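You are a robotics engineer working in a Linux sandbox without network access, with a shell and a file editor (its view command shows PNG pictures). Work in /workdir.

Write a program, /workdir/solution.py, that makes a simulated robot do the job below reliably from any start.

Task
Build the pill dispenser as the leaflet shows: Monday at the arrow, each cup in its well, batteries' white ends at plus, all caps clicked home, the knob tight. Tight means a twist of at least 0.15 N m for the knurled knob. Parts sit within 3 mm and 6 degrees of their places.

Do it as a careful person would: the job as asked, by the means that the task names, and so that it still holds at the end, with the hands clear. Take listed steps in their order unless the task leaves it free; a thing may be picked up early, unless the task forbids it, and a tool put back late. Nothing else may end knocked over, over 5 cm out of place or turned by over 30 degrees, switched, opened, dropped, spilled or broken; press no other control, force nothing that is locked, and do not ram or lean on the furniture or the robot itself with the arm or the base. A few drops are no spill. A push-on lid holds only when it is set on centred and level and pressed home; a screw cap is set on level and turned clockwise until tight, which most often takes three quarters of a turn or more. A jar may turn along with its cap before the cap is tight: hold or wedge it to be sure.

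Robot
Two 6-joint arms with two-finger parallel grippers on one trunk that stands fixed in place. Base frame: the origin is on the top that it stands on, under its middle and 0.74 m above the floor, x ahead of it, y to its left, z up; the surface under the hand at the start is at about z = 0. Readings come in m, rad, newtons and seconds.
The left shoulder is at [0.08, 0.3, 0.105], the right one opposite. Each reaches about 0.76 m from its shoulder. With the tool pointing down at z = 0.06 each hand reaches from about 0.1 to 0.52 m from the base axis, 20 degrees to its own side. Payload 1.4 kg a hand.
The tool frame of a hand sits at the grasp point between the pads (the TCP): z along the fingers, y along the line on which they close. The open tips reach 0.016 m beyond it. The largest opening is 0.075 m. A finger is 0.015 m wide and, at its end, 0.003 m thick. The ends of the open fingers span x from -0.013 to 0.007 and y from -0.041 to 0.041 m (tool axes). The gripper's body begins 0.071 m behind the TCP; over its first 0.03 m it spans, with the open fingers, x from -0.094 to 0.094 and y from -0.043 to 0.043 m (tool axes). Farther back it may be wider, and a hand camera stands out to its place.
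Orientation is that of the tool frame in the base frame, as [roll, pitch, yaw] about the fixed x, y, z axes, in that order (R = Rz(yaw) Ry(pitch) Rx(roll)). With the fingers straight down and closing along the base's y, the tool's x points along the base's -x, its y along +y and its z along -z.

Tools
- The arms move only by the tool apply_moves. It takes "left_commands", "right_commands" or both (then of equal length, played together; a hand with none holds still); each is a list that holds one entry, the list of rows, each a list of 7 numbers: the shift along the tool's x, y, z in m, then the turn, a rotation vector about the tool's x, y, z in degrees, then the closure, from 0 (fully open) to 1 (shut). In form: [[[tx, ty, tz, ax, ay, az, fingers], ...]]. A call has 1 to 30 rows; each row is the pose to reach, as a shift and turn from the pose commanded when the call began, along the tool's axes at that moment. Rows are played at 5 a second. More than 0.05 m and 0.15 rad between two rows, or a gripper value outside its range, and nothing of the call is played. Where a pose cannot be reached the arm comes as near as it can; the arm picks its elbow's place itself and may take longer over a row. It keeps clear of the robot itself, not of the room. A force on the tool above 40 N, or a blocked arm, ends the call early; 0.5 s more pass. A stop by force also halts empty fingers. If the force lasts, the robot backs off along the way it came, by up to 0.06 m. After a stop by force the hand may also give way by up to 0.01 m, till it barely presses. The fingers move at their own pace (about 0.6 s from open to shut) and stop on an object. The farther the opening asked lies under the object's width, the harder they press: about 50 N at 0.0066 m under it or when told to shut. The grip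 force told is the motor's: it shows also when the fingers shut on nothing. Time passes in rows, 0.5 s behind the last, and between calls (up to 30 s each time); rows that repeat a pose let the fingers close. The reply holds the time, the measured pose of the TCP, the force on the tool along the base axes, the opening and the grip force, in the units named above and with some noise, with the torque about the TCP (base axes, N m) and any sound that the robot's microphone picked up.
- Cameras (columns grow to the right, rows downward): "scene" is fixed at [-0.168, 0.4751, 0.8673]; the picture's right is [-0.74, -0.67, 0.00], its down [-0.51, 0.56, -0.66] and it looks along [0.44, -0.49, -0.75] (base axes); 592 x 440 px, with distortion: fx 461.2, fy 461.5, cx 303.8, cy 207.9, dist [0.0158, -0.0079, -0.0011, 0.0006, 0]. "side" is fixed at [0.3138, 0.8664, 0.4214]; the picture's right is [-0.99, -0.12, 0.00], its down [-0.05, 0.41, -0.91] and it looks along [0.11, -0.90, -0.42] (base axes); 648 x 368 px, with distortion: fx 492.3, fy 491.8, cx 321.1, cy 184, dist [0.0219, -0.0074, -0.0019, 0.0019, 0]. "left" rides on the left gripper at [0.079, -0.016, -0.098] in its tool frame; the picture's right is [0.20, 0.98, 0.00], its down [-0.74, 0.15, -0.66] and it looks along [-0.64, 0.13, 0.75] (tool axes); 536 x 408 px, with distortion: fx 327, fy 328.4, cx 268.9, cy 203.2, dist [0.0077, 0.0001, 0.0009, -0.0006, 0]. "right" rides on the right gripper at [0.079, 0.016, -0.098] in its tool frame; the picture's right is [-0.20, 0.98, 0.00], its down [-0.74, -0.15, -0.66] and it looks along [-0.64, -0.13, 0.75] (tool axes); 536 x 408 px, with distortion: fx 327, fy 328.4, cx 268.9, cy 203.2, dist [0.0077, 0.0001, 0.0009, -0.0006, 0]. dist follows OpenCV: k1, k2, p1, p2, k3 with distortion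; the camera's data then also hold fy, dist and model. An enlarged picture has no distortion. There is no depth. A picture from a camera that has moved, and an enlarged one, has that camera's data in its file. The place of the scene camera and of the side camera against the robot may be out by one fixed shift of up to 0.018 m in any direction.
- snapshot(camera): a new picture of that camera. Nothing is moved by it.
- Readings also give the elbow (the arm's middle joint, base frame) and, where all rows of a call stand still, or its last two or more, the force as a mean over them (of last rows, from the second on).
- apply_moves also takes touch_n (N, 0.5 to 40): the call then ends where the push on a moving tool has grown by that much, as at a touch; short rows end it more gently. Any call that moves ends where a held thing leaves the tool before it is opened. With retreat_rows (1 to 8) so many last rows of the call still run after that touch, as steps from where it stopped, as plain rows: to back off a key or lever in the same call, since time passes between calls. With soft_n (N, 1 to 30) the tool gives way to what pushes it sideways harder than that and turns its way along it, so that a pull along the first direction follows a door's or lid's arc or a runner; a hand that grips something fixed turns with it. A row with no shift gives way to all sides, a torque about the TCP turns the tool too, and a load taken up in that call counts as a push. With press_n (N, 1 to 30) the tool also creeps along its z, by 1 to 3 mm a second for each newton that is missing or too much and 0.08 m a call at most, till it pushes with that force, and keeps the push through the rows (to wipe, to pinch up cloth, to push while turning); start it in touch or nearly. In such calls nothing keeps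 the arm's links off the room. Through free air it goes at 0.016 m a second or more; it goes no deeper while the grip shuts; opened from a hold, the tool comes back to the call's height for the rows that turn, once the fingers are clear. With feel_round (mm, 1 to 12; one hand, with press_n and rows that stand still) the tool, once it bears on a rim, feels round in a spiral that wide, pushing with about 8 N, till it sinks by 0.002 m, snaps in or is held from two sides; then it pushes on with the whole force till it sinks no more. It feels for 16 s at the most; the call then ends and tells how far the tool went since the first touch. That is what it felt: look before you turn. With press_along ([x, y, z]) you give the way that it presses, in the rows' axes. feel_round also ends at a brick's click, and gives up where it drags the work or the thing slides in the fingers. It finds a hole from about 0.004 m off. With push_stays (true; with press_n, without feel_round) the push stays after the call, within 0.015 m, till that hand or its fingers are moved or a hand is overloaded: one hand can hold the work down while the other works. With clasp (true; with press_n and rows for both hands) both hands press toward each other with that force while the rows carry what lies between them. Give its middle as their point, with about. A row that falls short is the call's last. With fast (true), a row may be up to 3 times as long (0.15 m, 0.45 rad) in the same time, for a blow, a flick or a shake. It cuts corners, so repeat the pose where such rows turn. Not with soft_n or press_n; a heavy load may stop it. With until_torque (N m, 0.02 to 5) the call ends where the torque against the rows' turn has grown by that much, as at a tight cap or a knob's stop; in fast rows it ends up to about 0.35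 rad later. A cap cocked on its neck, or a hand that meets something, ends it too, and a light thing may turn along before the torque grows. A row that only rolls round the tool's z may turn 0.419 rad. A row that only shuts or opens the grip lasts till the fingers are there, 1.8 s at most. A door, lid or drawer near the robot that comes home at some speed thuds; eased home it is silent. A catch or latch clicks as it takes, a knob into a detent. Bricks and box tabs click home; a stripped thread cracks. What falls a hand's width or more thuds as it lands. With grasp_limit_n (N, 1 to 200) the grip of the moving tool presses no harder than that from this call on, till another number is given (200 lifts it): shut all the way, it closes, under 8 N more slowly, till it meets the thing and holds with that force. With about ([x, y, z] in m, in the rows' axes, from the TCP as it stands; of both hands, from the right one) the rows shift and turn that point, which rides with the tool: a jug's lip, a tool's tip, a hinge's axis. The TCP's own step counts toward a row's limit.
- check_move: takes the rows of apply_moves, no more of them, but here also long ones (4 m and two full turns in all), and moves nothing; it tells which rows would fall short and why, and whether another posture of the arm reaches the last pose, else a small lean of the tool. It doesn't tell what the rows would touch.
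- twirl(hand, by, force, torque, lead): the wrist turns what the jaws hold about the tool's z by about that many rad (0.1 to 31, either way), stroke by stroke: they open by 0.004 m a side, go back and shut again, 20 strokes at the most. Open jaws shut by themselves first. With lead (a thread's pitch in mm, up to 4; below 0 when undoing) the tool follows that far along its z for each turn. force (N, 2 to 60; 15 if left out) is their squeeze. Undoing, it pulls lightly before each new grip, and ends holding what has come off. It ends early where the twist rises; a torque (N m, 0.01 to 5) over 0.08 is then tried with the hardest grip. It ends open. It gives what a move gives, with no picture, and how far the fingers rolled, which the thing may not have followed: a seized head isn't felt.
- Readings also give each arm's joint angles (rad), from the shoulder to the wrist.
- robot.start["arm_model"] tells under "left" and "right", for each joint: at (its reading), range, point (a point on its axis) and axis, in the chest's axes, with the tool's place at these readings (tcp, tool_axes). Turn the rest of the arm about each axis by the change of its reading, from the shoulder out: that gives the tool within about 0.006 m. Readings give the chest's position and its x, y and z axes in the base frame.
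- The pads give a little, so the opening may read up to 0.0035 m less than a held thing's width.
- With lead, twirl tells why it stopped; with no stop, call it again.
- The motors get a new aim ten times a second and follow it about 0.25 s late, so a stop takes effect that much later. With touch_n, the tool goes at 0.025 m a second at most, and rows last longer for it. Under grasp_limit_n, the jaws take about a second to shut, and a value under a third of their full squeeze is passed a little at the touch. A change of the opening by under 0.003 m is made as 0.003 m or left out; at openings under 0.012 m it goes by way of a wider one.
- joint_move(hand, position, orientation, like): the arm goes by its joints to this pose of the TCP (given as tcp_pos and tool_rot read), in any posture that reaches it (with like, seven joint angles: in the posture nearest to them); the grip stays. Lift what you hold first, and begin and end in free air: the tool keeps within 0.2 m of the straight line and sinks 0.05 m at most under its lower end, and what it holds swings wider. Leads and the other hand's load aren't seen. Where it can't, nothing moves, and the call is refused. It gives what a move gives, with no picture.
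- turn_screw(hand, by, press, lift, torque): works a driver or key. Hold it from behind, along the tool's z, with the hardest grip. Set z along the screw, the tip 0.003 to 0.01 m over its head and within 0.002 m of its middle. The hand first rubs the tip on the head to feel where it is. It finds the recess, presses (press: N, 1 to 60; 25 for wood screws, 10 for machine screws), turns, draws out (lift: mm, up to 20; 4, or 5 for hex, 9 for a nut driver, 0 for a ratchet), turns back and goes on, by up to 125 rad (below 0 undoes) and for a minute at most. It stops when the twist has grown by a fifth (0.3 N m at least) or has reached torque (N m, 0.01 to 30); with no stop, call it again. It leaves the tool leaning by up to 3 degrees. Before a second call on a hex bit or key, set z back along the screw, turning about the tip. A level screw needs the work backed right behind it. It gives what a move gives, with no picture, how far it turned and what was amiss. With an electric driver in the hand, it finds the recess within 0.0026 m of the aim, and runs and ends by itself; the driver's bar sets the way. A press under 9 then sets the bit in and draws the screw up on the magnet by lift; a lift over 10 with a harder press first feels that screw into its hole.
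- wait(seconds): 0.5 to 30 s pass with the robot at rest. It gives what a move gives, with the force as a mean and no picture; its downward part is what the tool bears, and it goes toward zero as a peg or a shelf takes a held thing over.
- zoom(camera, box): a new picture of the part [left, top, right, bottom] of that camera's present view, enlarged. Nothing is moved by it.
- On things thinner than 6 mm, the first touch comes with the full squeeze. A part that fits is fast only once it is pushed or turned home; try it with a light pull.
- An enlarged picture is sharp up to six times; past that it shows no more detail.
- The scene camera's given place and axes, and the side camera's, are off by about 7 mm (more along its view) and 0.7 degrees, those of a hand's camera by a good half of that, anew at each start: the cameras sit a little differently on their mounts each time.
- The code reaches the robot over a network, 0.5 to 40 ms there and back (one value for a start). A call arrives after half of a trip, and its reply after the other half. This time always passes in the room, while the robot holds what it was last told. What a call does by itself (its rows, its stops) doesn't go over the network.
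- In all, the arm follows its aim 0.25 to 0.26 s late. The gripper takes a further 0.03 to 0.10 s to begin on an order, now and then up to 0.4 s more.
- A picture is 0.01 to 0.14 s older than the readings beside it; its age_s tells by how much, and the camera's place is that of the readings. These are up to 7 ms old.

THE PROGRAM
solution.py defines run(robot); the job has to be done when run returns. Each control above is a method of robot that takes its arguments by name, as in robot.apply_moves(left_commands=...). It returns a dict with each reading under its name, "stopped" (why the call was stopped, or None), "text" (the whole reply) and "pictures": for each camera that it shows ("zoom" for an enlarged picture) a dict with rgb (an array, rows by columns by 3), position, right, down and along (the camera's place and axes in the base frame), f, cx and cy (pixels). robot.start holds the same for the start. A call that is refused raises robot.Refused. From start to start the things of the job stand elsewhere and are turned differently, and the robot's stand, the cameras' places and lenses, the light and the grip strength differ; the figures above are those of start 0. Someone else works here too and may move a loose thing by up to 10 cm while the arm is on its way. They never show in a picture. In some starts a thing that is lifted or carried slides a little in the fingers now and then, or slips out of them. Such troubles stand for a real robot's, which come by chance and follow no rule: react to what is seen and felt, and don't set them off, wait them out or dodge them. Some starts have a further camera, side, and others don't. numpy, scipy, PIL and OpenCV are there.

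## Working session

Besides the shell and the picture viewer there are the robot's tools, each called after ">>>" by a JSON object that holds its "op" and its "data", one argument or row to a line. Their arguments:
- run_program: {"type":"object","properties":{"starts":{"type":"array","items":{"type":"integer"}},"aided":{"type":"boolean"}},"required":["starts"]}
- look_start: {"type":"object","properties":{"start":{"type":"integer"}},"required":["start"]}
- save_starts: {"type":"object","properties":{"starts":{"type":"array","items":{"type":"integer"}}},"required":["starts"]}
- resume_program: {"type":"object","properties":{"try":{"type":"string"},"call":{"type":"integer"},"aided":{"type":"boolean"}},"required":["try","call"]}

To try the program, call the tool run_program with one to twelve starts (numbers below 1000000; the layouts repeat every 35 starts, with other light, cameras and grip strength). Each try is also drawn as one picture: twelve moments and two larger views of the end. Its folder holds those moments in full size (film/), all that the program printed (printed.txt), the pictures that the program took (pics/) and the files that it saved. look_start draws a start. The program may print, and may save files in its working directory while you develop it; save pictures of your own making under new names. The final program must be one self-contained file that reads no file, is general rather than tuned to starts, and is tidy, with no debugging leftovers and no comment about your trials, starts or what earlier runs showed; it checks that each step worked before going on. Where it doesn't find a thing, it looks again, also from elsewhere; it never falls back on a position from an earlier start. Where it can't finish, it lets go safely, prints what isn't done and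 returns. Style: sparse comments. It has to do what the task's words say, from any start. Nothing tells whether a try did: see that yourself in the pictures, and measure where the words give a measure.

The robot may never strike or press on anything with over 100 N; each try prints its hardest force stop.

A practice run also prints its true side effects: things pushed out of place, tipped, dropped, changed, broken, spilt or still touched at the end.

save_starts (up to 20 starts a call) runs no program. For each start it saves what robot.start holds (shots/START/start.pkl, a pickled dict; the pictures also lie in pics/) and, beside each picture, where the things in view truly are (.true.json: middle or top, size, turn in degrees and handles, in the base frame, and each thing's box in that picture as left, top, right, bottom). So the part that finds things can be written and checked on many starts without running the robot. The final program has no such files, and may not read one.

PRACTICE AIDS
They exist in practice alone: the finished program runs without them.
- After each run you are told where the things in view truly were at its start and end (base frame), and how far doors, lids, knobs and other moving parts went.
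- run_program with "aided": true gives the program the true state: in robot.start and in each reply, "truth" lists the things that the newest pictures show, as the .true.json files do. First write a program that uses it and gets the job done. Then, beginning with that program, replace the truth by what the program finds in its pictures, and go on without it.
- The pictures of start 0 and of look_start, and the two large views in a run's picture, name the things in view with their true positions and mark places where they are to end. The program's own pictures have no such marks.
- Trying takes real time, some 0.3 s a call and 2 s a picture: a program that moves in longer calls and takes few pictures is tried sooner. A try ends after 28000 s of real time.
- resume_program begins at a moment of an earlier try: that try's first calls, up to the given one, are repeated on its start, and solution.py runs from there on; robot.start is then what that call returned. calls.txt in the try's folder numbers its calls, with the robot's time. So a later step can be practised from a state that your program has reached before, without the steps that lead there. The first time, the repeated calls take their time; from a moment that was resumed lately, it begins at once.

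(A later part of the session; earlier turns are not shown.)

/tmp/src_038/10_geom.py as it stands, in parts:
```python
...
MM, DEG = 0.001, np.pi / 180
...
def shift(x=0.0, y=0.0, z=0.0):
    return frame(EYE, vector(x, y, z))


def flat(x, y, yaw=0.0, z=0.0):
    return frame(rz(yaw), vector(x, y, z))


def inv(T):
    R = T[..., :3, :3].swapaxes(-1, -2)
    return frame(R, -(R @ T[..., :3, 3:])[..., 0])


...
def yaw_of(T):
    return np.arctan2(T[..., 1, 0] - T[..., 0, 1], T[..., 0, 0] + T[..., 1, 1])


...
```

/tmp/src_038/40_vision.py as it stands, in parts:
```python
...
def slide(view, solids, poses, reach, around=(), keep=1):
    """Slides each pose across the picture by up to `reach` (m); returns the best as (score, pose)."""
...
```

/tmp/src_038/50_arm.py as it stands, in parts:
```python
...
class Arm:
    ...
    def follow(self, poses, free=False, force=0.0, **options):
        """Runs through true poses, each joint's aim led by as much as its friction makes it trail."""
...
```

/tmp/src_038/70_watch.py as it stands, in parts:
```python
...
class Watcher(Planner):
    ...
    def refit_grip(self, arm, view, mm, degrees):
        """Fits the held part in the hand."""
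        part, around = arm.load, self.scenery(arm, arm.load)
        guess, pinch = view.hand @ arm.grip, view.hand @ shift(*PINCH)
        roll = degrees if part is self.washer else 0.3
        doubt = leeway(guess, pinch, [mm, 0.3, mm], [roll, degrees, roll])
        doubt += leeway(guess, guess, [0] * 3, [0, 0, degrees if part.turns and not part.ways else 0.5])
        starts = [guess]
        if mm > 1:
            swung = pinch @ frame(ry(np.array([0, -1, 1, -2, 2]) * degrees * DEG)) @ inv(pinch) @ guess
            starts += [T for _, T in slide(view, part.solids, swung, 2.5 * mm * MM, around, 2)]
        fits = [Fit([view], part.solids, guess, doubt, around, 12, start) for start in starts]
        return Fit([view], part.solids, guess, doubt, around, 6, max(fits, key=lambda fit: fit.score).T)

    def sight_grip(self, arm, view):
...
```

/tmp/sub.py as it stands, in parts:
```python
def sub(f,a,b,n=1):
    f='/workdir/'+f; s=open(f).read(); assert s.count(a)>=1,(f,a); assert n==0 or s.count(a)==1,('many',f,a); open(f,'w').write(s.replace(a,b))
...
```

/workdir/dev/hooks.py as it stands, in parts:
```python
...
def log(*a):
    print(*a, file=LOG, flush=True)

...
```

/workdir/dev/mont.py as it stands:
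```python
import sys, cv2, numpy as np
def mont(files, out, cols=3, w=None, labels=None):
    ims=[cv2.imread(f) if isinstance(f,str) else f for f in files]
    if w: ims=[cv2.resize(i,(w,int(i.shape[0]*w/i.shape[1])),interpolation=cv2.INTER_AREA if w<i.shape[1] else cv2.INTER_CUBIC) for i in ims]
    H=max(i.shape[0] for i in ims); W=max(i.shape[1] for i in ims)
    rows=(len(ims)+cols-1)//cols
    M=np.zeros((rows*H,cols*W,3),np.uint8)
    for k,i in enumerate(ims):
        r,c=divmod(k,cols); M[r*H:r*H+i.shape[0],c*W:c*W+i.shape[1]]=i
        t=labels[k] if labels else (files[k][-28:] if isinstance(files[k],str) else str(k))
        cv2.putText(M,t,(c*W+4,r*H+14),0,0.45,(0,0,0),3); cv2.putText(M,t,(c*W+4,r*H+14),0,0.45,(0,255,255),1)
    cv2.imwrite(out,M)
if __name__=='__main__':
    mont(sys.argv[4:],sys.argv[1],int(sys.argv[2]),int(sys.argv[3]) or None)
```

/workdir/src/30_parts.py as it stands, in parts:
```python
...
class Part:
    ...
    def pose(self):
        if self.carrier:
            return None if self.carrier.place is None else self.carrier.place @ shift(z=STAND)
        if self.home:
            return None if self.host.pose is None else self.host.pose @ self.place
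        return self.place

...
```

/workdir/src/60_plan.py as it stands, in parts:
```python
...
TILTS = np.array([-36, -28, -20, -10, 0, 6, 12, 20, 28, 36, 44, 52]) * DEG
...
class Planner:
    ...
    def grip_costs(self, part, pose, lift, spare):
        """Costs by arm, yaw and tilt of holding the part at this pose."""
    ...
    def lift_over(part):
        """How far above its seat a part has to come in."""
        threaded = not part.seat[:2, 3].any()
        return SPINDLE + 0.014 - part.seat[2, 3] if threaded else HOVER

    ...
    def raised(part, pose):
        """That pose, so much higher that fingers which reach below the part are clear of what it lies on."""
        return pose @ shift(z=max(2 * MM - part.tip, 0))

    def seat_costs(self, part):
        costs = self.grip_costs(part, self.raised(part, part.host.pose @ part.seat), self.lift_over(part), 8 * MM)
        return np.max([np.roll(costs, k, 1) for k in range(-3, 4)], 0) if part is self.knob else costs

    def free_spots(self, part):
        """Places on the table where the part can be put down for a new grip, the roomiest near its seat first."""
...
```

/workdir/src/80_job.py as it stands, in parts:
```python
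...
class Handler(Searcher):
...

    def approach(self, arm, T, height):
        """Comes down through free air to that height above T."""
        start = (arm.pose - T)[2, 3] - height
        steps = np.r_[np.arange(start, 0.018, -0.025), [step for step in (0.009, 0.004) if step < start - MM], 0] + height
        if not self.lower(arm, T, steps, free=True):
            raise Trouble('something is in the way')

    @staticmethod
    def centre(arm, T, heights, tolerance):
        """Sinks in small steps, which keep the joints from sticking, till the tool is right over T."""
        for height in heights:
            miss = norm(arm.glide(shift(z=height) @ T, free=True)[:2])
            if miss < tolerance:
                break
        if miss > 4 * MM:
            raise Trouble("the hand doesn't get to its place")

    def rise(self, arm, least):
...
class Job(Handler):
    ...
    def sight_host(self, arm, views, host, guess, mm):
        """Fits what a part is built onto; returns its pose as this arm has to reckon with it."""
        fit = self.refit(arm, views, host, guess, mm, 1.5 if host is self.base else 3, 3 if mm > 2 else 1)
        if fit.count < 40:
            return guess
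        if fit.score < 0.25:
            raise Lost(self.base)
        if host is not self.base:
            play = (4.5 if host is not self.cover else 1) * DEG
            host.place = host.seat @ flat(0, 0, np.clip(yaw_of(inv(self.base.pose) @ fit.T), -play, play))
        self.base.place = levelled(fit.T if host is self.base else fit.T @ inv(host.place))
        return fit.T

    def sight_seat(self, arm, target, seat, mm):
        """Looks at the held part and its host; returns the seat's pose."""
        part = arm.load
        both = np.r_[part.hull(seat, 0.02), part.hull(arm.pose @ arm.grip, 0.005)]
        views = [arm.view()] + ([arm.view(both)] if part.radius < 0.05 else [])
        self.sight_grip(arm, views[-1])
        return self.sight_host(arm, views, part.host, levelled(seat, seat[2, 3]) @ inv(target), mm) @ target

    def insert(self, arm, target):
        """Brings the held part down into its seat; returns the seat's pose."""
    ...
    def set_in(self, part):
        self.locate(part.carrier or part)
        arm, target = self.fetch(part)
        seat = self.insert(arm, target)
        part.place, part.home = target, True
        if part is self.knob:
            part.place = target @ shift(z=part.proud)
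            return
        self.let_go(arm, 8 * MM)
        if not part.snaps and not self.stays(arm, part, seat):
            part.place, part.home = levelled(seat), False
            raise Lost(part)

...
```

```bash
cd /workdir; grep -n -B12 -A40 "the cover is not" runs/041_start148/log.txt | grep -v "check_move" | cut -c1-170; grep -n -B6 -A12 "the base is not" runs/041_start148/log.txt | grep -v "check_move" | cut -c1-170
```

```text
433-  1436 grip loose 0.52 n 510 [  0.0  -0.0  -0.0 | -0.0  0.1  -0.0] gap 26.4
434-  1436 refit base 0.44 n 305 [ -0.6  -0.4   0.2 |  0.0 -0.0  -0.1]
435-    seen rel [  0.6   0.4  33.7 |  0.4  0.1   0.2] 
436-  1470 lower False to -6.5 [  0.9  -1.0   2.9 | -0.8 -0.3  -0.2] [1.2 1.7 4.8]
437-  1477 grip 0.53 n 340 [  2.5   0.0   0.8 | -0.3  0.3  -0.1] gap 26.2
438-  1477 grip loose 0.54 n 339 [  2.9   0.0   0.8 | -0.4  0.5  -0.4] gap 26.2
439-  1477 refit base 0.24 n 438 [ -1.0  -0.2  -0.4 |  0.3  0.1  -0.3]
440-!! Lost('the base is not where it was') persist>fit_in>set_in>insert>sight_seat>sight_host call 1477
441-  found base [0.43 0.14] call 1482
442-  catch up left 0.10 [ -2.5  -2.2  -3.0 | -0.8  0.2  -0.1]
443-## cover left tilt 44 shunned 0 final True call 1493 t 933 real 1962 cpu 146
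444-   [1496 apply_moves] stopped in row 16 (left hand): the held thing left the tool; the commanded pose is now the measured one
445:!! Lost('the cover is not where it was') persist>fit_in>set_in>insert>travel>play call 1496
446-  catch up left 0.70 [ -0.5  -0.6  -2.1 |  0.2  0.2  -0.2]
447-  catch up left 0.45 [  0.5   1.0  -0.6 | -0.3 -0.1  -0.3]
448-  catch up left 0.30 [ -1.2   0.2   2.3 | -0.1 -0.2   0.0]
449-  catch up left 0.19 [  0.7  -0.9   0.5 |  0.0 -0.1   0.1]
450-  catch up left 0.12 [ -2.9  -0.7   0.3 |  0.0 -0.0  -0.1]
451-  catch up right 0.70 [ -2.4   1.4   0.2 | -0.1  0.2   0.1]
452-  catch up right 0.45 [  2.0  -0.6   0.6 | -0.1 -0.3  -0.4]
453-  catch up left 0.10 [ -2.3   0.1   3.7 | -0.5 -0.1  -0.1]
454-  catch up left 0.10 [ -1.6   2.5   4.2 |  0.4 -0.1   0.3]
455-  catch up left 0.10 [  3.3  -2.1   3.9 | -0.2 -0.4  -0.2]
456-  catch up right 0.30 [  1.0   1.4   0.1 |  0.3 -0.3   0.2]
457-  catch up right 0.19 [ -1.4  -0.9  -2.4 | -0.2  0.1  -0.4]
458-  catch up right 0.12 [  0.5  -2.2   0.0 | -0.0 -0.0   0.2]
459-  catch up right 0.10 [  4.2  -2.4  -1.2 |  0.0  0.3   0.1]
460-  catch up left 0.10 [ -0.2   0.5  -4.2 |  0.1  0.1  -0.2]
461-  catch up left 0.10 [ -2.2   3.5  -4.3 |  0.2  0.1  -0.0]
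462-  catch up left 0.10 [ -2.7  -1.5  -3.6 |  0.1  0.9  -0.2]
463-  catch up left 0.10 [  2.7   2.1   2.2 |  0.0 -0.2   0.1]
464-  found cover [0.37 0.3 ] call 1700
465-  1706 refit cover 0.54 n 598 [  0.0  -0.0  -0.0 | -0.0  0.0  -0.5]
466-  1706 turn_cover 0.54 [  0.0  -0.0  -0.0 | -0.7  0.7 -152.5] 
467-## cover left tilt 20 shunned 0 final True call 1708 t 1225 real 2383 cpu 225
468-  1712 refit cover 0.51 n 504 [ -1.3  -1.5  -0.8 |  0.2  0.4  -0.1]
469-  1720 lower True to 15.5 [  1.0  -0.4  16.1 | -0.1  0.0  -0.1] [0.  0.2 2.1]
470-  1721 refit cover 0.47 n 518 [  0.3  -0.4  -0.5 |  0.2  0.4  -0.0]
471-  1727 lower True to 1.5 [  0.7  -2.2   2.1 | -0.7 -0.1  -0.2] [-0.1  0.2  1.2]
472-  1733 refit cover 0.48 n 506 [  0.1   0.0   0.2 |  0.2  0.4  -0.0]
473-  took: gap 26.6 grip vs plan [  0.8   0.0   1.8 | -0.1  0.4   0.1]
474-  1739 grip 0.42 n 427 [  0.1  -0.1  -0.1 |  0.0  0.1   0.1] gap 26.6
475-  1739 grip loose 0.42 n 427 [  0.1  -0.1  -0.1 |  0.0  0.2   0.2] gap 26.6
476-  1739 refit base 0.51 n 299 [  0.9  -0.1  -1.8 |  0.1 -0.0   0.4]
477-    seen rel [ -5.0   2.1  88.3 |  0.3  0.6  -0.2] 
478-  1749 lower True to 33.5 [ -1.1   1.0  31.7 |  0.3  0.1   0.1] [ 4.7 -2.9  0.8]
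479-  1750 grip 0.42 n 436 [  0.1  -0.0  -0.1 |  0.0  0.2   0.1] gap 26.6
480-  1750 grip loose 0.42 n 437 [  0.1  -0.0  -0.1 |  0.0  0.2   0.1] gap 26.6
481-  1750 refit base 0.36 n 410 [  0.6   0.4   0.8 |  0.0  0.0  -0.0]
482-    seen rel [ -1.9   1.0  31.2 |  0.5  0.2   0.1] 
483-  1784 lower False to -6.5 [ -1.3   0.8   3.0 | -0.1  0.1  -0.5] [0.5 0.4 4.8]
484-  1791 grip 0.55 n 275 [  0.1   0.0  -0.2 | -0.6  0.1  -1.3] gap 26.4
485-  1791 grip loose 0.55 n 274 [  0.1   0.1  -0.1 | -0.7 -0.0  -1.5] gap 26.4
434-  1436 refit base 0.44 n 305 [ -0.6  -0.4   0.2 |  0.0 -0.0  -0.1]
435-    seen rel [  0.6   0.4  33.7 |  0.4  0.1   0.2] 
436-  1470 lower False to -6.5 [  0.9  -1.0   2.9 | -0.8 -0.3  -0.2] [1.2 1.7 4.8]
437-  1477 grip 0.53 n 340 [  2.5   0.0   0.8 | -0.3  0.3  -0.1] gap 26.2
438-  1477 grip loose 0.54 n 339 [  2.9   0.0   0.8 | -0.4  0.5  -0.4] gap 26.2
439-  1477 refit base 0.24 n 438 [ -1.0  -0.2  -0.4 |  0.3  0.1  -0.3]
440:!! Lost('the base is not where it was') persist>fit_in>set_in>insert>sight_seat>sight_host call 1477
441-  found base [0.43 0.14] call 1482
442-  catch up left 0.10 [ -2.5  -2.2  -3.0 | -0.8  0.2  -0.1]
443-## cover left tilt 44 shunned 0 final True call 1493 t 933 real 1962 cpu 146
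444-   [1496 apply_moves] stopped in row 16 (left hand): the held thing left the tool; the commanded pose is now the measured one
445-!! Lost('the cover is not where it was') persist>fit_in>set_in>insert>travel>play call 1496
446-  catch up left 0.70 [ -0.5  -0.6  -2.1 |  0.2  0.2  -0.2]
447-  catch up left 0.45 [  0.5   1.0  -0.6 | -0.3 -0.1  -0.3]
448-  catch up left 0.30 [ -1.2   0.2   2.3 | -0.1 -0.2   0.0]
449-  catch up left 0.19 [  0.7  -0.9   0.5 |  0.0 -0.1   0.1]
450-  catch up left 0.12 [ -2.9  -0.7   0.3 |  0.0 -0.0  -0.1]
451-  catch up right 0.70 [ -2.4   1.4   0.2 | -0.1  0.2   0.1]
452-  catch up right 0.45 [  2.0  -0.6   0.6 | -0.1 -0.3  -0.4]
```

```bash
cd /workdir/runs; python /workdir/dev/mont.py /workdir/v/a.png 3 530 041_start159/fit_1166a_held.jpg 041_start159/fit_1207a_held.jpg 041_start159/fit_1207a_heldloose.jpg 041_start159/fit_1293a_held.jpg 041_start159/fit_1293a_base.jpg 041_start159/fit_1444a_held.jpg 041_start148/fit_1436a_base.jpg 041_start148/fit_1477a_base.jpg 041_start148/fit_1477a_held.jpg; grep "grip loose" 041_start159/log.txt | awk '$1>1150 && $1<1450' | cut -c1-100; sed -n 412,434p 041_start148/log.txt | cut -c1-150; ls 041_start148/pics | tr '\n' ' ' | tail -c 1500
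```

```text
  1155 grip loose 0.59 n 489 [  0.2   0.4  -0.0 |  0.7 -0.0   1.5] gap 27.0
  1166 grip loose 0.54 n 463 [  0.1  -0.1   0.0 |  0.3 -0.1   0.4] gap 27.0
  1207 grip loose 0.35 n 429 [  1.0   0.5  -3.0 | -1.3  1.5  -0.9] gap 26.4
  1252 grip loose 0.32 n 430 [  0.7   0.7  -2.4 | -2.4  1.9  -2.2] gap 26.5
  1293 grip loose 0.39 n 355 [  0.8   0.8  -2.3 |  2.1  1.8   3.8] gap 26.5
  1298 grip loose 0.36 n 416 [  0.1   0.7  -1.7 |  2.1  1.0   3.5] gap 26.5
  1337 grip loose 0.38 n 347 [  1.4   0.8  -2.3 |  3.5  1.3   5.4] gap 26.5
  1344 grip loose 0.31 n 456 [  0.7   0.3  -0.5 | -1.7  0.5  -1.6] gap 26.5
  1361 grip loose 0.30 n 426 [  0.2   0.6  -1.8 | -2.6  0.3  -2.2] gap 26.5
  1400 grip loose 0.39 n 345 [  1.2   0.7  -2.5 |  3.5  1.1   4.9] gap 26.5
  1407 grip loose 0.36 n 450 [  0.2   0.8  -1.6 |  2.3  1.0   3.6] gap 26.5
  1424 grip loose 0.32 n 454 [  0.3   0.4  -1.7 | -4.9  0.6  -4.8] gap 26.5
  1444 grip loose 0.63 n 582 [  0.4   1.8   0.2 |  2.4  0.5   5.4] gap 26.5
  1358 lower False to -6.5 [  1.5   0.4  29.3 | -0.0 -0.3   0.1] [-0.3  0.1  0.1]
  1362 lower True to 33.5 [  0.5   1.3  34.5 | -0.1 -0.4   0.1] [-3.3  0.6  0.1]
  1363 grip 0.53 n 525 [  0.0   0.0  -0.0 | -0.0  0.0   0.0] gap 26.4
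  1363 grip loose 0.53 n 525 [  0.0   0.0  -0.0 | -0.0  0.0   0.0] gap 26.4
  1363 refit base 0.43 n 302 [  0.4  -0.8  -0.0 |  0.1 -0.0  -0.1]
    seen rel [  0.7   1.8  34.8 | -0.1 -0.6   0.3] 
  1375 lower False to -6.5 [ -2.1   2.1  29.8 |  0.3  0.3   0.2] [-1.9  2.5  2.2]
  1381 lower True to 33.5 [ -1.6  -0.5  32.6 |  0.1 -0.2  -0.2] [-1.3  2.  -2.7]
  1382 grip 0.53 n 514 [ -0.0   0.0   0.0 |  0.0  0.0   0.0] gap 26.4
  1382 grip loose 0.53 n 513 [ -0.0   0.0   0.0 |  0.0  0.0   0.0] gap 26.4
  1382 refit base 0.43 n 309 [ -0.5  -0.4  -0.1 |  0.1  0.0   0.1]
    seen rel [ -1.0  -0.2  32.6 |  0.0 -0.3  -0.2] 
  1394 lower False to -6.5 [  2.8  -2.5  31.0 | -0.6 -1.3  -0.3] [-4.4  0.7 -0.6]
  1400 lower True to 33.5 [ -1.5   0.3  31.4 | -0.1  0.4  -0.0] [-2.  -0.2 -1.3]
  1401 grip 0.52 n 498 [  0.0  -0.0  -0.0 |  0.0  0.0   0.0] gap 26.4
  1401 grip loose 0.52 n 497 [  0.0  -0.0  -0.0 |  0.0  0.0   0.0] gap 26.4
  1401 refit base 0.44 n 311 [  1.4   1.6  -0.0 |  0.1 -0.0   0.1]
    seen rel [ -3.0  -1.8  31.4 | -0.1  0.4   0.0] 
  1429 lower False to -6.5 [ -0.7   0.8   9.4 |  0.1  0.0   0.3] [-0.3  0.9  3.6]
  1435 lower True to 33.5 [  0.1   0.2  33.5 |  0.2  0.2  -0.1] [0.1 0.1 0.5]
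  1436 grip 0.52 n 511 [  0.0  -0.0  -0.0 |  0.0  0.1  -0.0] gap 26.4
  1436 grip loose 0.52 n 510 [  0.0  -0.0  -0.0 | -0.0  0.1  -0.0] gap 26.4
  1436 refit base 0.44 n 305 [ -0.6  -0.4   0.2 |  0.0 -0.0  -0.1]
n 485_zoom.png 504_zoom.json 504_zoom.png 505_zoom.json 505_zoom.png 525_zoom.json 525_zoom.png 534_zoom.json 534_zoom.png 550_zoom.json 550_zoom.png 556_zoom.json 556_zoom.png 567_zoom.json 567_zoom.png 591_zoom.json 591_zoom.png 597_zoom.json 597_zoom.png 606_zoom.json 606_zoom.png 616_zoom.json 616_zoom.png 630_zoom.json 630_zoom.png 636_zoom.json 636_zoom.png 637_zoom.json 637_zoom.png 648_zoom.json 648_zoom.png 649_zoom.json 649_zoom.png 669_zoom.json 669_zoom.png 670_zoom.json 670_zoom.png 687_zoom.json 687_zoom.png 688_zoom.json 688_zoom.png 694_zoom.json 694_zoom.png 700_zoom.json 700_zoom.png 709_zoom.json 709_zoom.png 723_zoom.json 723_zoom.png 730_zoom.json 730_zoom.png 731_zoom.json 731_zoom.png 742_zoom.json 742_zoom.png 743_zoom.json 743_zoom.png 762_zoom.json 762_zoom.png 763_zoom.json 763_zoom.png 769_zoom.json 769_zoom.png 779_zoom.json 779_zoom.png 788_zoom.json 788_zoom.png 802_zoom.json 802_zoom.png 808_zoom.json 808_zoom.png 809_zoom.json 809_zoom.png 820_zoom.json 820_zoom.png 821_zoom.json 821_zoom.png 842_zoom.json 842_zoom.png 843_zoom.json 843_zoom.png 850_zoom.json 850_zoom.png 856_zoom.json 856_zoom.png 867_zoom.json 867_zoom.png 881_zoom.json 881_zoom.png 887_zoom.json 887_zoom.png 888_zoom.json 888_zoom.png 900_zoom.json 900_zoom.png 901_zoom.json 901_zoom.png 918_zoom.json 918_zoom.png 919_zoom.json 919_zoom.png 925_zoom.json 925_zoom.png 934_zoom.json 934_zoom.png 943_zoom.json 943_zoom.png 961_zoom.json 961_zoom.png 968_zoom.json 968_zoom.png 
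```

View /workdir/v/a.png

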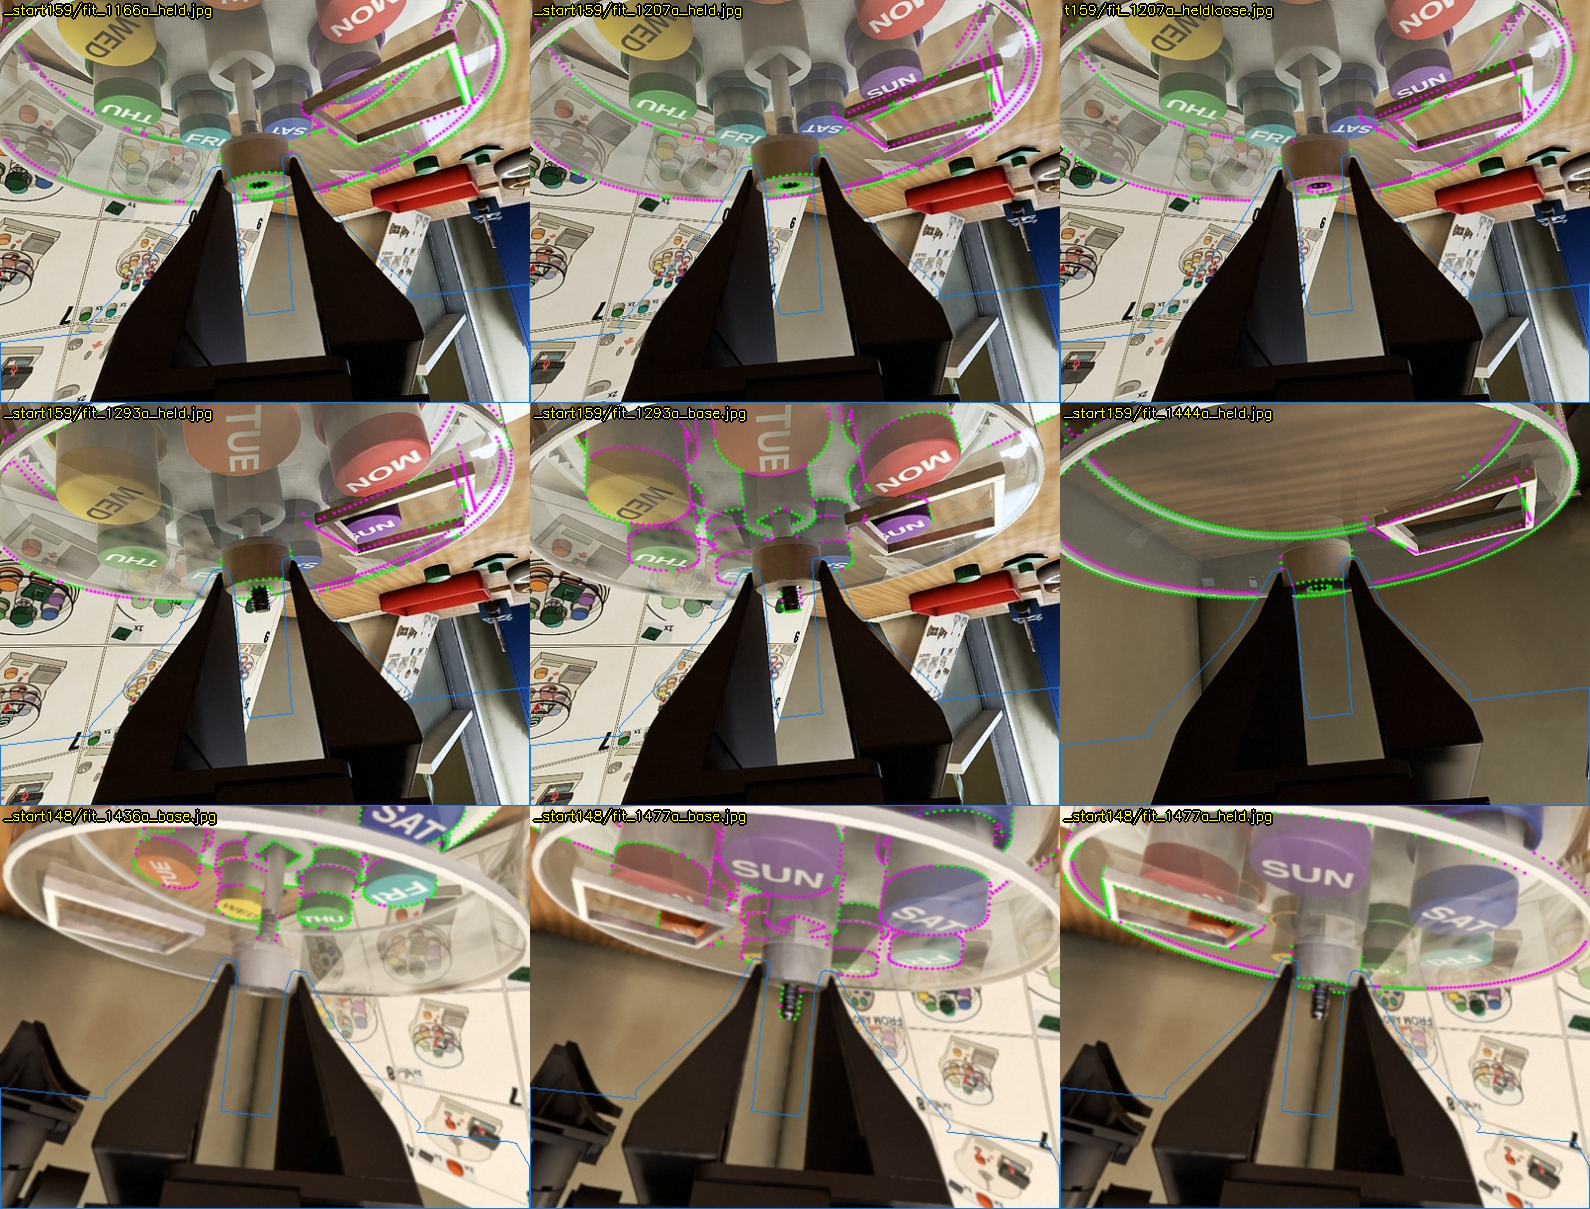

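```bash
cd /workdir; cat > dev/tiltstat.py <<'EOF'
import re,glob,sys,collections,numpy as np
A=collections.defaultdict(lambda:collections.defaultdict(list))
for f in sorted(sum([glob.glob(f'/workdir/runs/{p}_*/log.txt') for p in sys.argv[1:]],[])):
    cur=None
    def close(ok):
        global cur
        if cur and cur[2]: A[cur[0]][cur[1]].append(str(cur[2])+('' if ok else 'X'))
        cur=None
    for l in open(f):
        m=re.match(r'## (.*?) (left|right) tilt (-?\d+) .*final (\w+)',l)
        if m:
            close(False); cur=['cup' if 'day' in m[1] else m[1],int(m[3]),0] if m[4]=='True' else None
        if re.match(r'  \d+ lower (True|False) to (-|[0-2]\.[^5])',l) and cur and 'to -12.5' not in l: cur[2]+=1
        if l.startswith('  done'): close(True)
for k,v in A.items():
    print(k)
    for t in sorted(v): print('   ',t,dict(collections.Counter(v[t])))
EOF
python dev/tiltstat.py 033 036 038 041; grep -n "^## cover" runs/041_start148/log.txt; cat src/40_vision.py | sed -n 1,260p
```

```text
battery
    -10 {'1': 11, '3': 1}
    0 {'2': 1, '1': 4}
    6 {'1': 38}
    12 {'1': 26, '2': 1}
    20 {'1': 12, '4': 1}
    28 {'1': 1}
alarm lens
    -28 {'1': 1}
    -20 {'1': 1}
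    -10 {'1': 6}
    0 {'1': 5}
    6 {'1': 10}
    12 {'1': 7}
    20 {'1': 7, '2': 1}
    28 {'1': 3}
    36 {'1': 5}
    44 {'1': 2}
battery hatch
    0 {'2': 1, '1': 14, '3': 1, '4': 1}
    6 {'1': 11, '2': 3, '4': 1, '8X': 1}
    12 {'2': 2, '1': 5}
    20 {'1': 7}
    44 {'4': 1}
cup wheel
    -20 {'1': 1}
    6 {'1': 3}
    12 {'1': 18}
    20 {'1': 14, '2': 2}
    28 {'1X': 1, '2X': 1, '4': 1, '1': 8}
cup
    -28 {'1': 2}
    -20 {'1': 10, '2': 1}
    -10 {'1': 7, '2': 1}
    0 {'3': 1, '1': 7}
    6 {'1': 76, '2': 1}
    12 {'1': 134, '2': 6}
    20 {'1': 42, '2': 5}
    28 {'1': 26, '2': 3, '3': 1}
    36 {'1': 2}
cover
    -20 {'1': 1}
    12 {'1': 3}
    20 {'1': 21}
    28 {'1': 10, '2': 1}
    36 {'1': 6, '4': 2, '3': 1, '8X': 1}
    44 {'1': 1, '8X': 1}
window lid
    -10 {'1': 1}
    0 {'8X': 1}
    6 {'1': 6, '8X': 2}
    12 {'1': 20, '8X': 4}
    20 {'1': 7, '3': 1, '8X': 2}
    28 {'1': 6, '2': 1}
    36 {'1': 2}
362:## cover right tilt 12 shunned 0 final False call 1178 t 769 real 1670 cpu 131
377:## cover left tilt 44 shunned 0 final True call 1247 t 810 real 1725 cpu 134
443:## cover left tilt 44 shunned 0 final True call 1493 t 933 real 1962 cpu 146
467:## cover left tilt 20 shunned 0 final True call 1708 t 1225 real 2383 cpu 225
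# ---------------------------------------------------------------- fitting models to pictures

TONES = np.array([[0.2, 0.2, 0.2], [0.71, -0.71, 0.0], [0.41, 0.41, -0.82]])


def tones(rgb):
    """Log colour, with brightness played down so that shadows matter little."""
    return (np.log(np.asarray(rgb, np.float32) + 22) @ TONES.T).astype(np.float32)


class Camera:
    """A pinhole camera at the pose T."""

    def __init__(self, picture, T):
        self.f, self.centre, self.T = picture['f'], np.array([picture['cx'], picture['cy']]), T
        self.size = np.array(picture['rgb'].shape[1::-1])

    @property
    def eye(self):
        return self.T[:3, 3]

    def depth(self, points):
        return (points - self.eye) @ self.T[:3, 2]

    def pixel(self, points):
        c = (points - self.eye) @ self.T[:3, :3]
        return self.f * c[..., :2] / np.maximum(c[..., 2:], 1e-3) + self.centre

    def rays(self, pixels):
        xy = (pixels - self.centre) / self.f
        return np.concatenate([xy, np.ones_like(xy[..., :1])], -1) @ self.T[:3, :3].T

    def ground(self, pixels, z=0.0):
        rays = self.rays(pixels)
        return self.eye + rays * ((z - self.eye[2]) / np.minimum(rays[..., 2], -1e-3))[..., None]


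def camera_of(picture):
    return frame(np.c_[picture['right'], picture['down'], picture['along']], picture['position'])


class View(Camera):
    """An undistorted picture; `hidden` marks what the robot itself covers in it."""

    def __init__(self, picture, T=None):
        super().__init__(picture, camera_of(picture) if T is None else T)
        self.picture, self.rgb = picture, picture['rgb']
        self.tones = cv2.GaussianBlur(tones(self.rgb), (0, 0), 0.7)
        self.hidden = np.zeros(self.rgb.shape[:2], np.uint8)

    def hide(self, points, margin):
        hull = cv2.convexHull(np.clip(self.pixel(points), -9000, 9000).round().astype(np.int32))
        cv2.fillConvexPoly(self.hidden, hull, 1)
        cv2.polylines(self.hidden, [np.r_[hull, hull[:1]]], True, 1,
                      int(2 * margin * self.f / max(self.depth(points).max(), 0.1)) + 1)

    def shows(self, pixels, border=3):
        inside = ((pixels >= border) & (pixels <= self.size - 1 - border)).all(-1)
        at = np.clip(pixels, 0, self.size - 1).astype(int)
        return inside & (self.hidden[at[..., 1], at[..., 0]] == 0)

    def sample(self, image, pixels):
        pixels = np.asarray(pixels, np.float32)
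        return cv2.remap(image, pixels[..., 0], pixels[..., 1], cv2.INTER_LINEAR, borderMode=cv2.BORDER_REPLICATE)


def cast(scene, eye, rays):
    """Depth, number of the solid and shaded colour that each ray meets first."""
    depth, which = np.full(len(rays), np.inf), np.full(len(rays), -1)
    colour = np.tile(np.array(WOOD, float), (len(rays), 1))
    heading = unit(rays)
    for k, solid in enumerate(scene):
        T = solid.T
        middle = T[:3, 3] + T[:3, 2] * solid.z.mean() - eye
        bound = solid.reach ** 2 + np.ptp(solid.z) ** 2 / 4
        near = np.flatnonzero(middle @ middle - (heading @ middle) ** 2 < bound)
        if len(near) and solid.colour is not None:
            t, end = solid.hit((eye - T[:3, 3]) @ T[:3, :3], rays[near] @ T[:3, :3])
            first = t < depth[near]
            near, upright = near[first], abs(T[2, 2]) > 0.7
            depth[near], which[near] = t[first], k
            colour[near] = solid.colour * np.where(end[first] == upright, 1.0, 0.62)[:, None]
    return depth, which, colour


class Edges:
    """The visible edge points of a model at a pose, each with the colour step expected across it."""

    def __init__(self, view, solids, T, around=(), spacing=6.0, border=3):
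        scene = placed(solids, T)
        pieces, owner = [np.zeros((3, 0, 3))], []
        for k, solid in enumerate(scene):
            S = solid.T
            distance = view.depth(S[:3, 3] + S[:3, 2] * solid.z.mean())
            if solid.edges and distance > 0.03:
                rims = solid.rims(apply(inv(S), view.eye), spacing * distance / view.f) @ S[:3, :3].T
                rims[:2] += S[:3, 3]
                pieces.append(rims)
                owner += [k] * rims.shape[1]
        sharp, points, along = np.concatenate(pieces, 1)
        pixels = view.pixel(points)
        index = np.flatnonzero(view.shows(pixels, border) & (view.depth(points) > 0.03))
        sharp, owner, pixels = sharp[index], np.array(owner, int)[index], pixels[index]
        normals = unit(view.pixel(points[index] + along[index] * 1e-4) - pixels)[:, ::-1] * [1, -1]
        distance = view.depth(sharp)
        aside = normals * (0.2 * MM * view.f / distance)[:, None]
        rays = view.rays(np.r_[view.pixel(sharp) + aside, view.pixel(sharp) - aside])
        depth, which, colour = (np.stack(np.split(a, 2)) for a in cast(scene + list(around), view.eye, rays))
        either = np.array(['e' in solid.edges for solid in solids])[owner]
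        step = np.where(either[:, None], [0.25, 0, 0], tones(colour[0]) - tones(colour[1]))
        curve = np.sqrt(0.5 * MM * np.array([solid.radius for solid in solids]))[owner]
        free = depth > distance - 1.5 * MM - curve * (which == owner)
        keep = (which == owner).any(0) & free.all(0) & (norm(step) > 0.12)
        self.local, self.pixels, self.normals = apply(inv(T), points[index[keep]]), pixels[keep], normals[keep]
        self.contrast, self.tint, self.either = norm(step[keep]), unit(step[keep]), either[keep]
        self.view = view

    def __len__(self):
        return len(self.local)

    def measure(self, reach):
        """Offsets (px) and strengths (0 to 1) of the likeliest edges along each normal."""
        view, steps = self.view, np.arange(-reach - 2, reach + 3)
        line = self.pixels[:, None] + steps[None, :, None] * self.normals[:, None]
        along = self.normals[:, None, ::-1] * [1.5, -1.5]
        profile = sum(view.sample(view.tones, line + k * along) for k in (-1.5, -0.5, 0.5, 1.5)) / 4
        change = profile[:, 2:] - profile[:, :-2]
        size = norm(change)
        agree = np.clip((change * self.tint[:, None]).sum(2) / (size + 1e-6), self.either[:, None], 1)[:, 1:-1]
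        before, here, after = size[:, :-2], size[:, 1:-1], size[:, 2:]
        peak = (here > before) & (here >= after) & view.shows(line[:, 2:-2], 1)
        light = 1 - 22 * np.exp(-profile[:, 2:-2, 0] / 0.6)
        clear = (here / (0.13 * self.contrast[:, None] * light ** 2 + 0.04)) ** 4
        strength = clear / (1 + clear) * (0.15 + 0.85 * agree ** 1.5) * peak
        offset = steps[2:-2] + np.clip(0.5 * (before - after) / np.minimum(before - 2 * here + after, -1e-6), -1, 1)
        best = np.argsort(-strength, 1)[:, :4]
        self.offsets, self.strengths = np.take_along_axis(offset, best, 1), np.take_along_axis(strength, best, 1)

    def misses(self, T, blur):
        """At pose T: how far the picture's edges lie off (px), how much each counts, and the slopes by a step of T."""
        view, points = self.view, apply(T, self.local)
        moved = ((view.pixel(points) - self.pixels) * self.normals).sum(1)
        off = self.offsets - moved[:, None]
        weight = self.strengths * np.exp(-0.5 * (off / blur) ** 2)
        total = weight.sum(1)
        c = (points - view.eye) @ view.T[:3, :3]
        slope = np.c_[self.normals, -(self.normals * c[:, :2]).sum(1) / c[:, 2]] * view.f / c[:, 2:] @ view.T[:3, :3].T
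        return ((weight * off).sum(1) / (total + 1e-9), np.minimum(total, 1),
                np.c_[slope, np.cross(points - T[:3, 3], slope)])


class Fit:
    """A model's pose as fitted to one or more views; `doubt` is the covariance of the guess."""

    def __init__(self, views, solids, guess, doubt, around=(), reach=8, start=None):
        prior = np.linalg.inv(doubt)
        T = guess if start is None else start
        self.T, self.score, self.count, self.doubt, self.edges = T, 0.0, 0, doubt, []
        for blurs in ((reach * 0.7, reach * 0.5, reach * 0.35, reach * 0.25), (2.0, 1.6, 1.2, 1.0, 0.9, 0.9)):
            edges = [e for e in (Edges(view, solids, T, around) for view in views) if len(e)]
            if sum(map(len, edges)) < 6:
                return
            for e in edges:
                e.measure(int(np.ceil(blurs[0] * 1.5)) + 1)
            for blur in blurs:
                for _ in range(2):
                    miss, weight, slope = map(np.concatenate, zip(*(e.misses(T, max(blur, 1.0)) for e in edges)))
                    scaled = slope.T * weight / (4 + blur ** 2)
                    info = scaled @ slope + prior
                    T = nudged(T, np.linalg.solve(info, scaled @ miss + prior @ between(T, guess)))
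        self.T, self.doubt, self.edges = T, np.linalg.inv(info), edges
        weight = np.concatenate([e.misses(T, 1.5)[1] for e in edges])
        self.score, self.count = weight.mean(), len(weight)


def slide(view, solids, poses, reach, around=(), keep=1):
    """Slides each pose across the picture by up to `reach` (m); returns the best as (score, pose)."""
    middle = poses[0][:3, 3] + poses[0][:3, 2] * solids[0].z[1]
    scale = view.f / max(view.depth(middle), 0.05)
    shrink = int(np.clip(max(scale * 1.2 * MM, scale * reach / 36), 1, 8) + 0.5)
    n = int(np.ceil(scale * reach / shrink))
    height, width = view.size[::-1] // shrink
    small = cv2.resize(view.tones[:height * shrink, :width * shrink], (width, height), interpolation=cv2.INTER_AREA)
    small = cv2.GaussianBlur(small, (0, 0), 0.8)
    rise = np.concatenate([cv2.Sobel(small, -1, 1, 0, scale=0.25), cv2.Sobel(small, -1, 0, 1, scale=0.25)], 2)
    rise[view.hidden[:height * shrink:shrink, :width * shrink:shrink] > 0] = 0
    rise = np.pad(rise, ((n + 1, n + 1), (n + 1, n + 1), (0, 0)))
    busy = 1 / (np.sqrt((rise ** 2).sum(2)) + 1e-4)
    far = np.hypot(*np.mgrid[-n:n + 1, -n:n + 1]) / (n + 1)
    results = []
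    for T in poses:
        edges = Edges(view, solids, T, around, spacing=max(4.0, 2.5 * shrink))
        if len(edges) < 6:
            continue
        chosen = np.unique(np.linspace(0, len(edges) - 1, 160).astype(int))
        votes = np.zeros((2 * n + 1, 2 * n + 1), np.float32)
        filters = (edges.normals[:, :, None] * edges.tint[:, None]).reshape(-1, 6).astype(np.float32)
        for k in chosen:
            u, v = np.round((edges.pixels[k] + 0.5) / shrink + 0.5).astype(int)
            window = np.s_[v:v + 2 * n + 1, u:u + 2 * n + 1]
            along = rise[window] @ filters[k]
            along = np.maximum(along, -along * edges.either[k])
            votes += np.minimum(along / (0.3 * edges.contrast[k]), 1) * (along * busy[window]) ** 2
        votes *= (1 - 0.15 * far ** 2) / len(chosen)
        v, u = np.unravel_index(votes.argmax(), votes.shape)
        centre = apply(T, edges.local).mean(0)
        target = view.ground(view.pixel(centre) + (np.array([u, v]) - n) * shrink, centre[2])
        results.append((float(votes.max()), shift(*(target - centre)) @ T))
    return sorted(results, key=lambda r: -r[0])[:keep]


def likeness(view, points, colour):
    """How near the picture's colour at these points is to that colour, from 0 to 1."""
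    off = (view.sample(view.tones, view.pixel(points)) - tones(colour)) * [0.5, 1, 1]
    return np.exp(-(off ** 2).sum(-1) / 0.3 ** 2)


def colour_match(view, part, T):
    """How well the hue and the mottle of a part's patch are borne out, from 0 to 1."""
    colour, radius, middle = part.patch
    points = apply(T, middle + rz(np.arange(60) * 2.4)[:, :, 0] * np.linspace(0.1, 0.7, 60)[:, None] * radius)
    seen, wanted = view.sample(view.tones, view.pixel(points)[None])[0, :, 1:] @ [1, 1j], tones(colour)[1:] @ [1, 1j]
    if part.mottle is None:
        return np.exp(-(max(abs(seen - wanted).mean() - 0.17, 0) / 0.15) ** 2) if part.radius < 0.06 else 1.0
    strongest = seen[np.argsort(-abs(seen - 0.2 - 0.4j))[:24]].mean()
    uneven = max(abs(seen.std() / abs(strongest) - part.mottle) - 0.06, 0)
    return np.exp(-(np.angle(strongest / wanted) / (16 * DEG)) ** 2 - (uneven / 0.15) ** 2)


def patches(view, patch, level):
    """The places over that level where the picture shows a patch of that colour and size, the likeliest first."""
    colour, radius, middle = patch
    step = radius / 4
    grid = vector(*np.meshgrid(np.arange(-0.08, 0.72, step), np.arange(-0.96, 0.96, step)), level + middle[2])
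    away = view.eye - grid
    seen = view.shows(view.pixel(grid)) & (view.depth(grid) > 0.05) & (away[..., 2] > 0.45 * norm(away))
    like, ring = likeness(view, grid, colour) * seen, np.hypot(*np.mgrid[-7:8, -7:8])
    inner, outer = (cv2.filter2D(like, -1, mask / mask.sum()) for mask in (ring <= 3.7, abs(ring - 6.2) < 1))
    contrast = inner - outer
    peak = (contrast > 0.12) & (contrast == cv2.dilate(contrast, np.ones((9, 9))))
    return grid[peak][np.argsort(-contrast[peak])[:12]]
```

```bash
cd /workdir; export OMP_NUM_THREADS=1 OPENBLAS_NUM_THREADS=1; cat dev/replay.py | head -40; python - <<'EOF'
exec(open('/workdir/dev/sub.py').read())
sub('src/70_watch.py',"""            starts += [T for _, T in slide(view, part.solids, swung, 2.5 * mm * MM, around, 2)]
""","""            starts += [T for _, T in slide(view, part.solids, swung, 2.5 * mm * MM, around, 2)]
            if part is self.cover:
                starts += list(guess @ flat(0, 0, np.array([-2, -1, 1, 2]) * degrees * DEG))
""")
sub('src/80_job.py',"""        if fit.count < 40:
            return guess
""","""        if fit.count < 40 or mm <= 1 and fit.score < 0.25:
            return guess
""")
sub('src/60_plan.py',"""        costs = self.grip_costs(part, self.raised(part, part.host.pose @ part.seat), self.lift_over(part), 8 * MM)
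""","""        costs = self.grip_costs(part, self.raised(part, part.host.pose @ part.seat), self.lift_over(part), 8 * MM)
        if part is self.cover:
            costs += 7 * np.maximum(TILTS - 24 * DEG, 0)  # the camera would see it nearly edge on
""")
sub('src/80_job.py',"""    @staticmethod
    def height_over(arm, seat):
""","""    def turn_wheel(self, arm, target, seat):
        \"\"\"Turns the wheel in its play, by the cup held in its well, till Monday is at the arrow; returns the cup's pose.\"\"\"
        for _ in range(3):
            turn = yaw_of(self.wheel.place)
            if abs(turn) < 1.5 * DEG:
                break
            seats = seat @ inv(target) @ flat(0, 0, np.sign(turn) * np.array([1, 0, -1, -1.3, 0]) * DEG - turn) @ target
            arm.follow(shift(z=MM) @ seats @ inv(arm.grip))
            seat = self.sight_seat(arm, target, seats[-1], 1)
        return seat

    @staticmethod
    def height_over(arm, seat):
""")
sub('src/80_job.py',"""        seat = self.insert(arm, target)
        part.place, part.home = target, True
""","""        seat = self.insert(arm, target)
        if part.host is self.wheel:
            seat = self.turn_wheel(arm, target, seat)
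        part.place, part.home = target, True
""")
EOF
```

```text
"""Replays the chain of fits of recorded episodes with the present models."""
exec(open('/workdir/dev/rec.py').read())
exec(open('/workdir/dev/pack.py').read()) if 'unpack' not in globals() else None
def episodes(prefixes):
    out=[]
    for d in sorted(sum([glob.glob('/workdir/runs/%s_*'%p) for p in prefixes],[])):
        if not os.path.exists(d+'/fits.pkl'): continue
        R=[r for r in records(os.path.basename(d)) if not (r['kind']=='refit' and r['part']==14 and r['args'][1]==2 and r['args'][2]==0.01 and len(r['args'])==3)]
        for i,r in enumerate(R):
            if r['kind']=='refit' and r['args'][1]==6 and len(r['views'])==1 and i+6<len(R):
                e=R[i:i+7]
                if [x['kind'] for x in e]==['refit']*3+['grip','refit']*2 and e[1]['args'][1]==2.1 and e[2]['args'][1]==0.3 and (e[2]['part']==15 or e[6]['rel'] is not None and e[4]['rel'] is not None):
                    out.append((os.path.basename(d),e))
    return out
def setup(r):
    P,a,V,part=world(r); P.washer=P.parts[13]; P.cover=P.parts[12]; P.knob=P.parts[14]; P.stand.place=r['stand']
    if not r['off_stand']: P.washer.carrier=P.stand
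    return P,a,V,part
def replay(e,tweak=None,show=None):
    def S(r):
        x=setup(r)
        if tweak: tweak(x[0])
        return x
    P,a,V,thing=S(e[0]); f1=P.refit(a,V,thing,*e[0]['args'])
    P,a,V2,thing=S(e[1]); g=levelled(f1.T,f1.T[2,3]); f2=P.refit(a,V2,thing,g,*e[1]['args'][1:])
    P,a,V3,part=S(e[2]); pose=levelled(f2.T,f2.T[2,3])@(shift(z=STAND) if thing.name=='washer stand' else np.eye(4)); v=V3[0]
    pose=shift(*-(inv(v.hand)@pose)[1,3]*v.hand[:3,1])@pose
    f3=P.refit(a,V3,part,pose,*e[2]['args'][1:]); grip=inv(v.hand)@f3.T; errs=[]; scores=[f1.score,f2.score,f3.score]; ims=[(V[0],f1),(V2[0],f2),(v,f3)]
    for g,b in (e[3:5],e[5:7]):
        P,a,V,part=S(g); a.grip=grip; f=P.refit_grip(a,V[0],0.4,0.5); P.sight_grip(a,V[0]); grip=a.grip; scores.append(f.score); ims.append((V[0],f))
        P,a,V,host=S(b); a.grip=grip; h=P.refit(a,V,host,*b['args']); scores.append(h.score); ims.append((V[-1],h))
        seen=V[-1].hand@grip; true=h.T@b['rel']; d=(seen-true)[:3,3]; ray=unit(seen[:3,3]-V[-1].eye); fw=unit(ray*[1,1,0])
        errs.append([d@fw,d@np.cross(UP,fw),d[2]])
    if show: return ims
    return np.r_[f1.T[2,3],f2.T[2,3],np.ravel(errs)]/MM,np.array(scores)
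def kind(e):
    k=e[2]['part']; return {1:'battery',2:'battery',3:'lens',4:'hatch',5:'wheel',13:'cover',14:'washer',15:'knob',16:'lid'}.get(k,'cup')
def table(E,tweak=None,each=False):
    r=[replay(e,tweak) for _,e in E]; X=np.array([x for x,_ in r]); Sc=np.array([s for _,s in r])
    if each:
```

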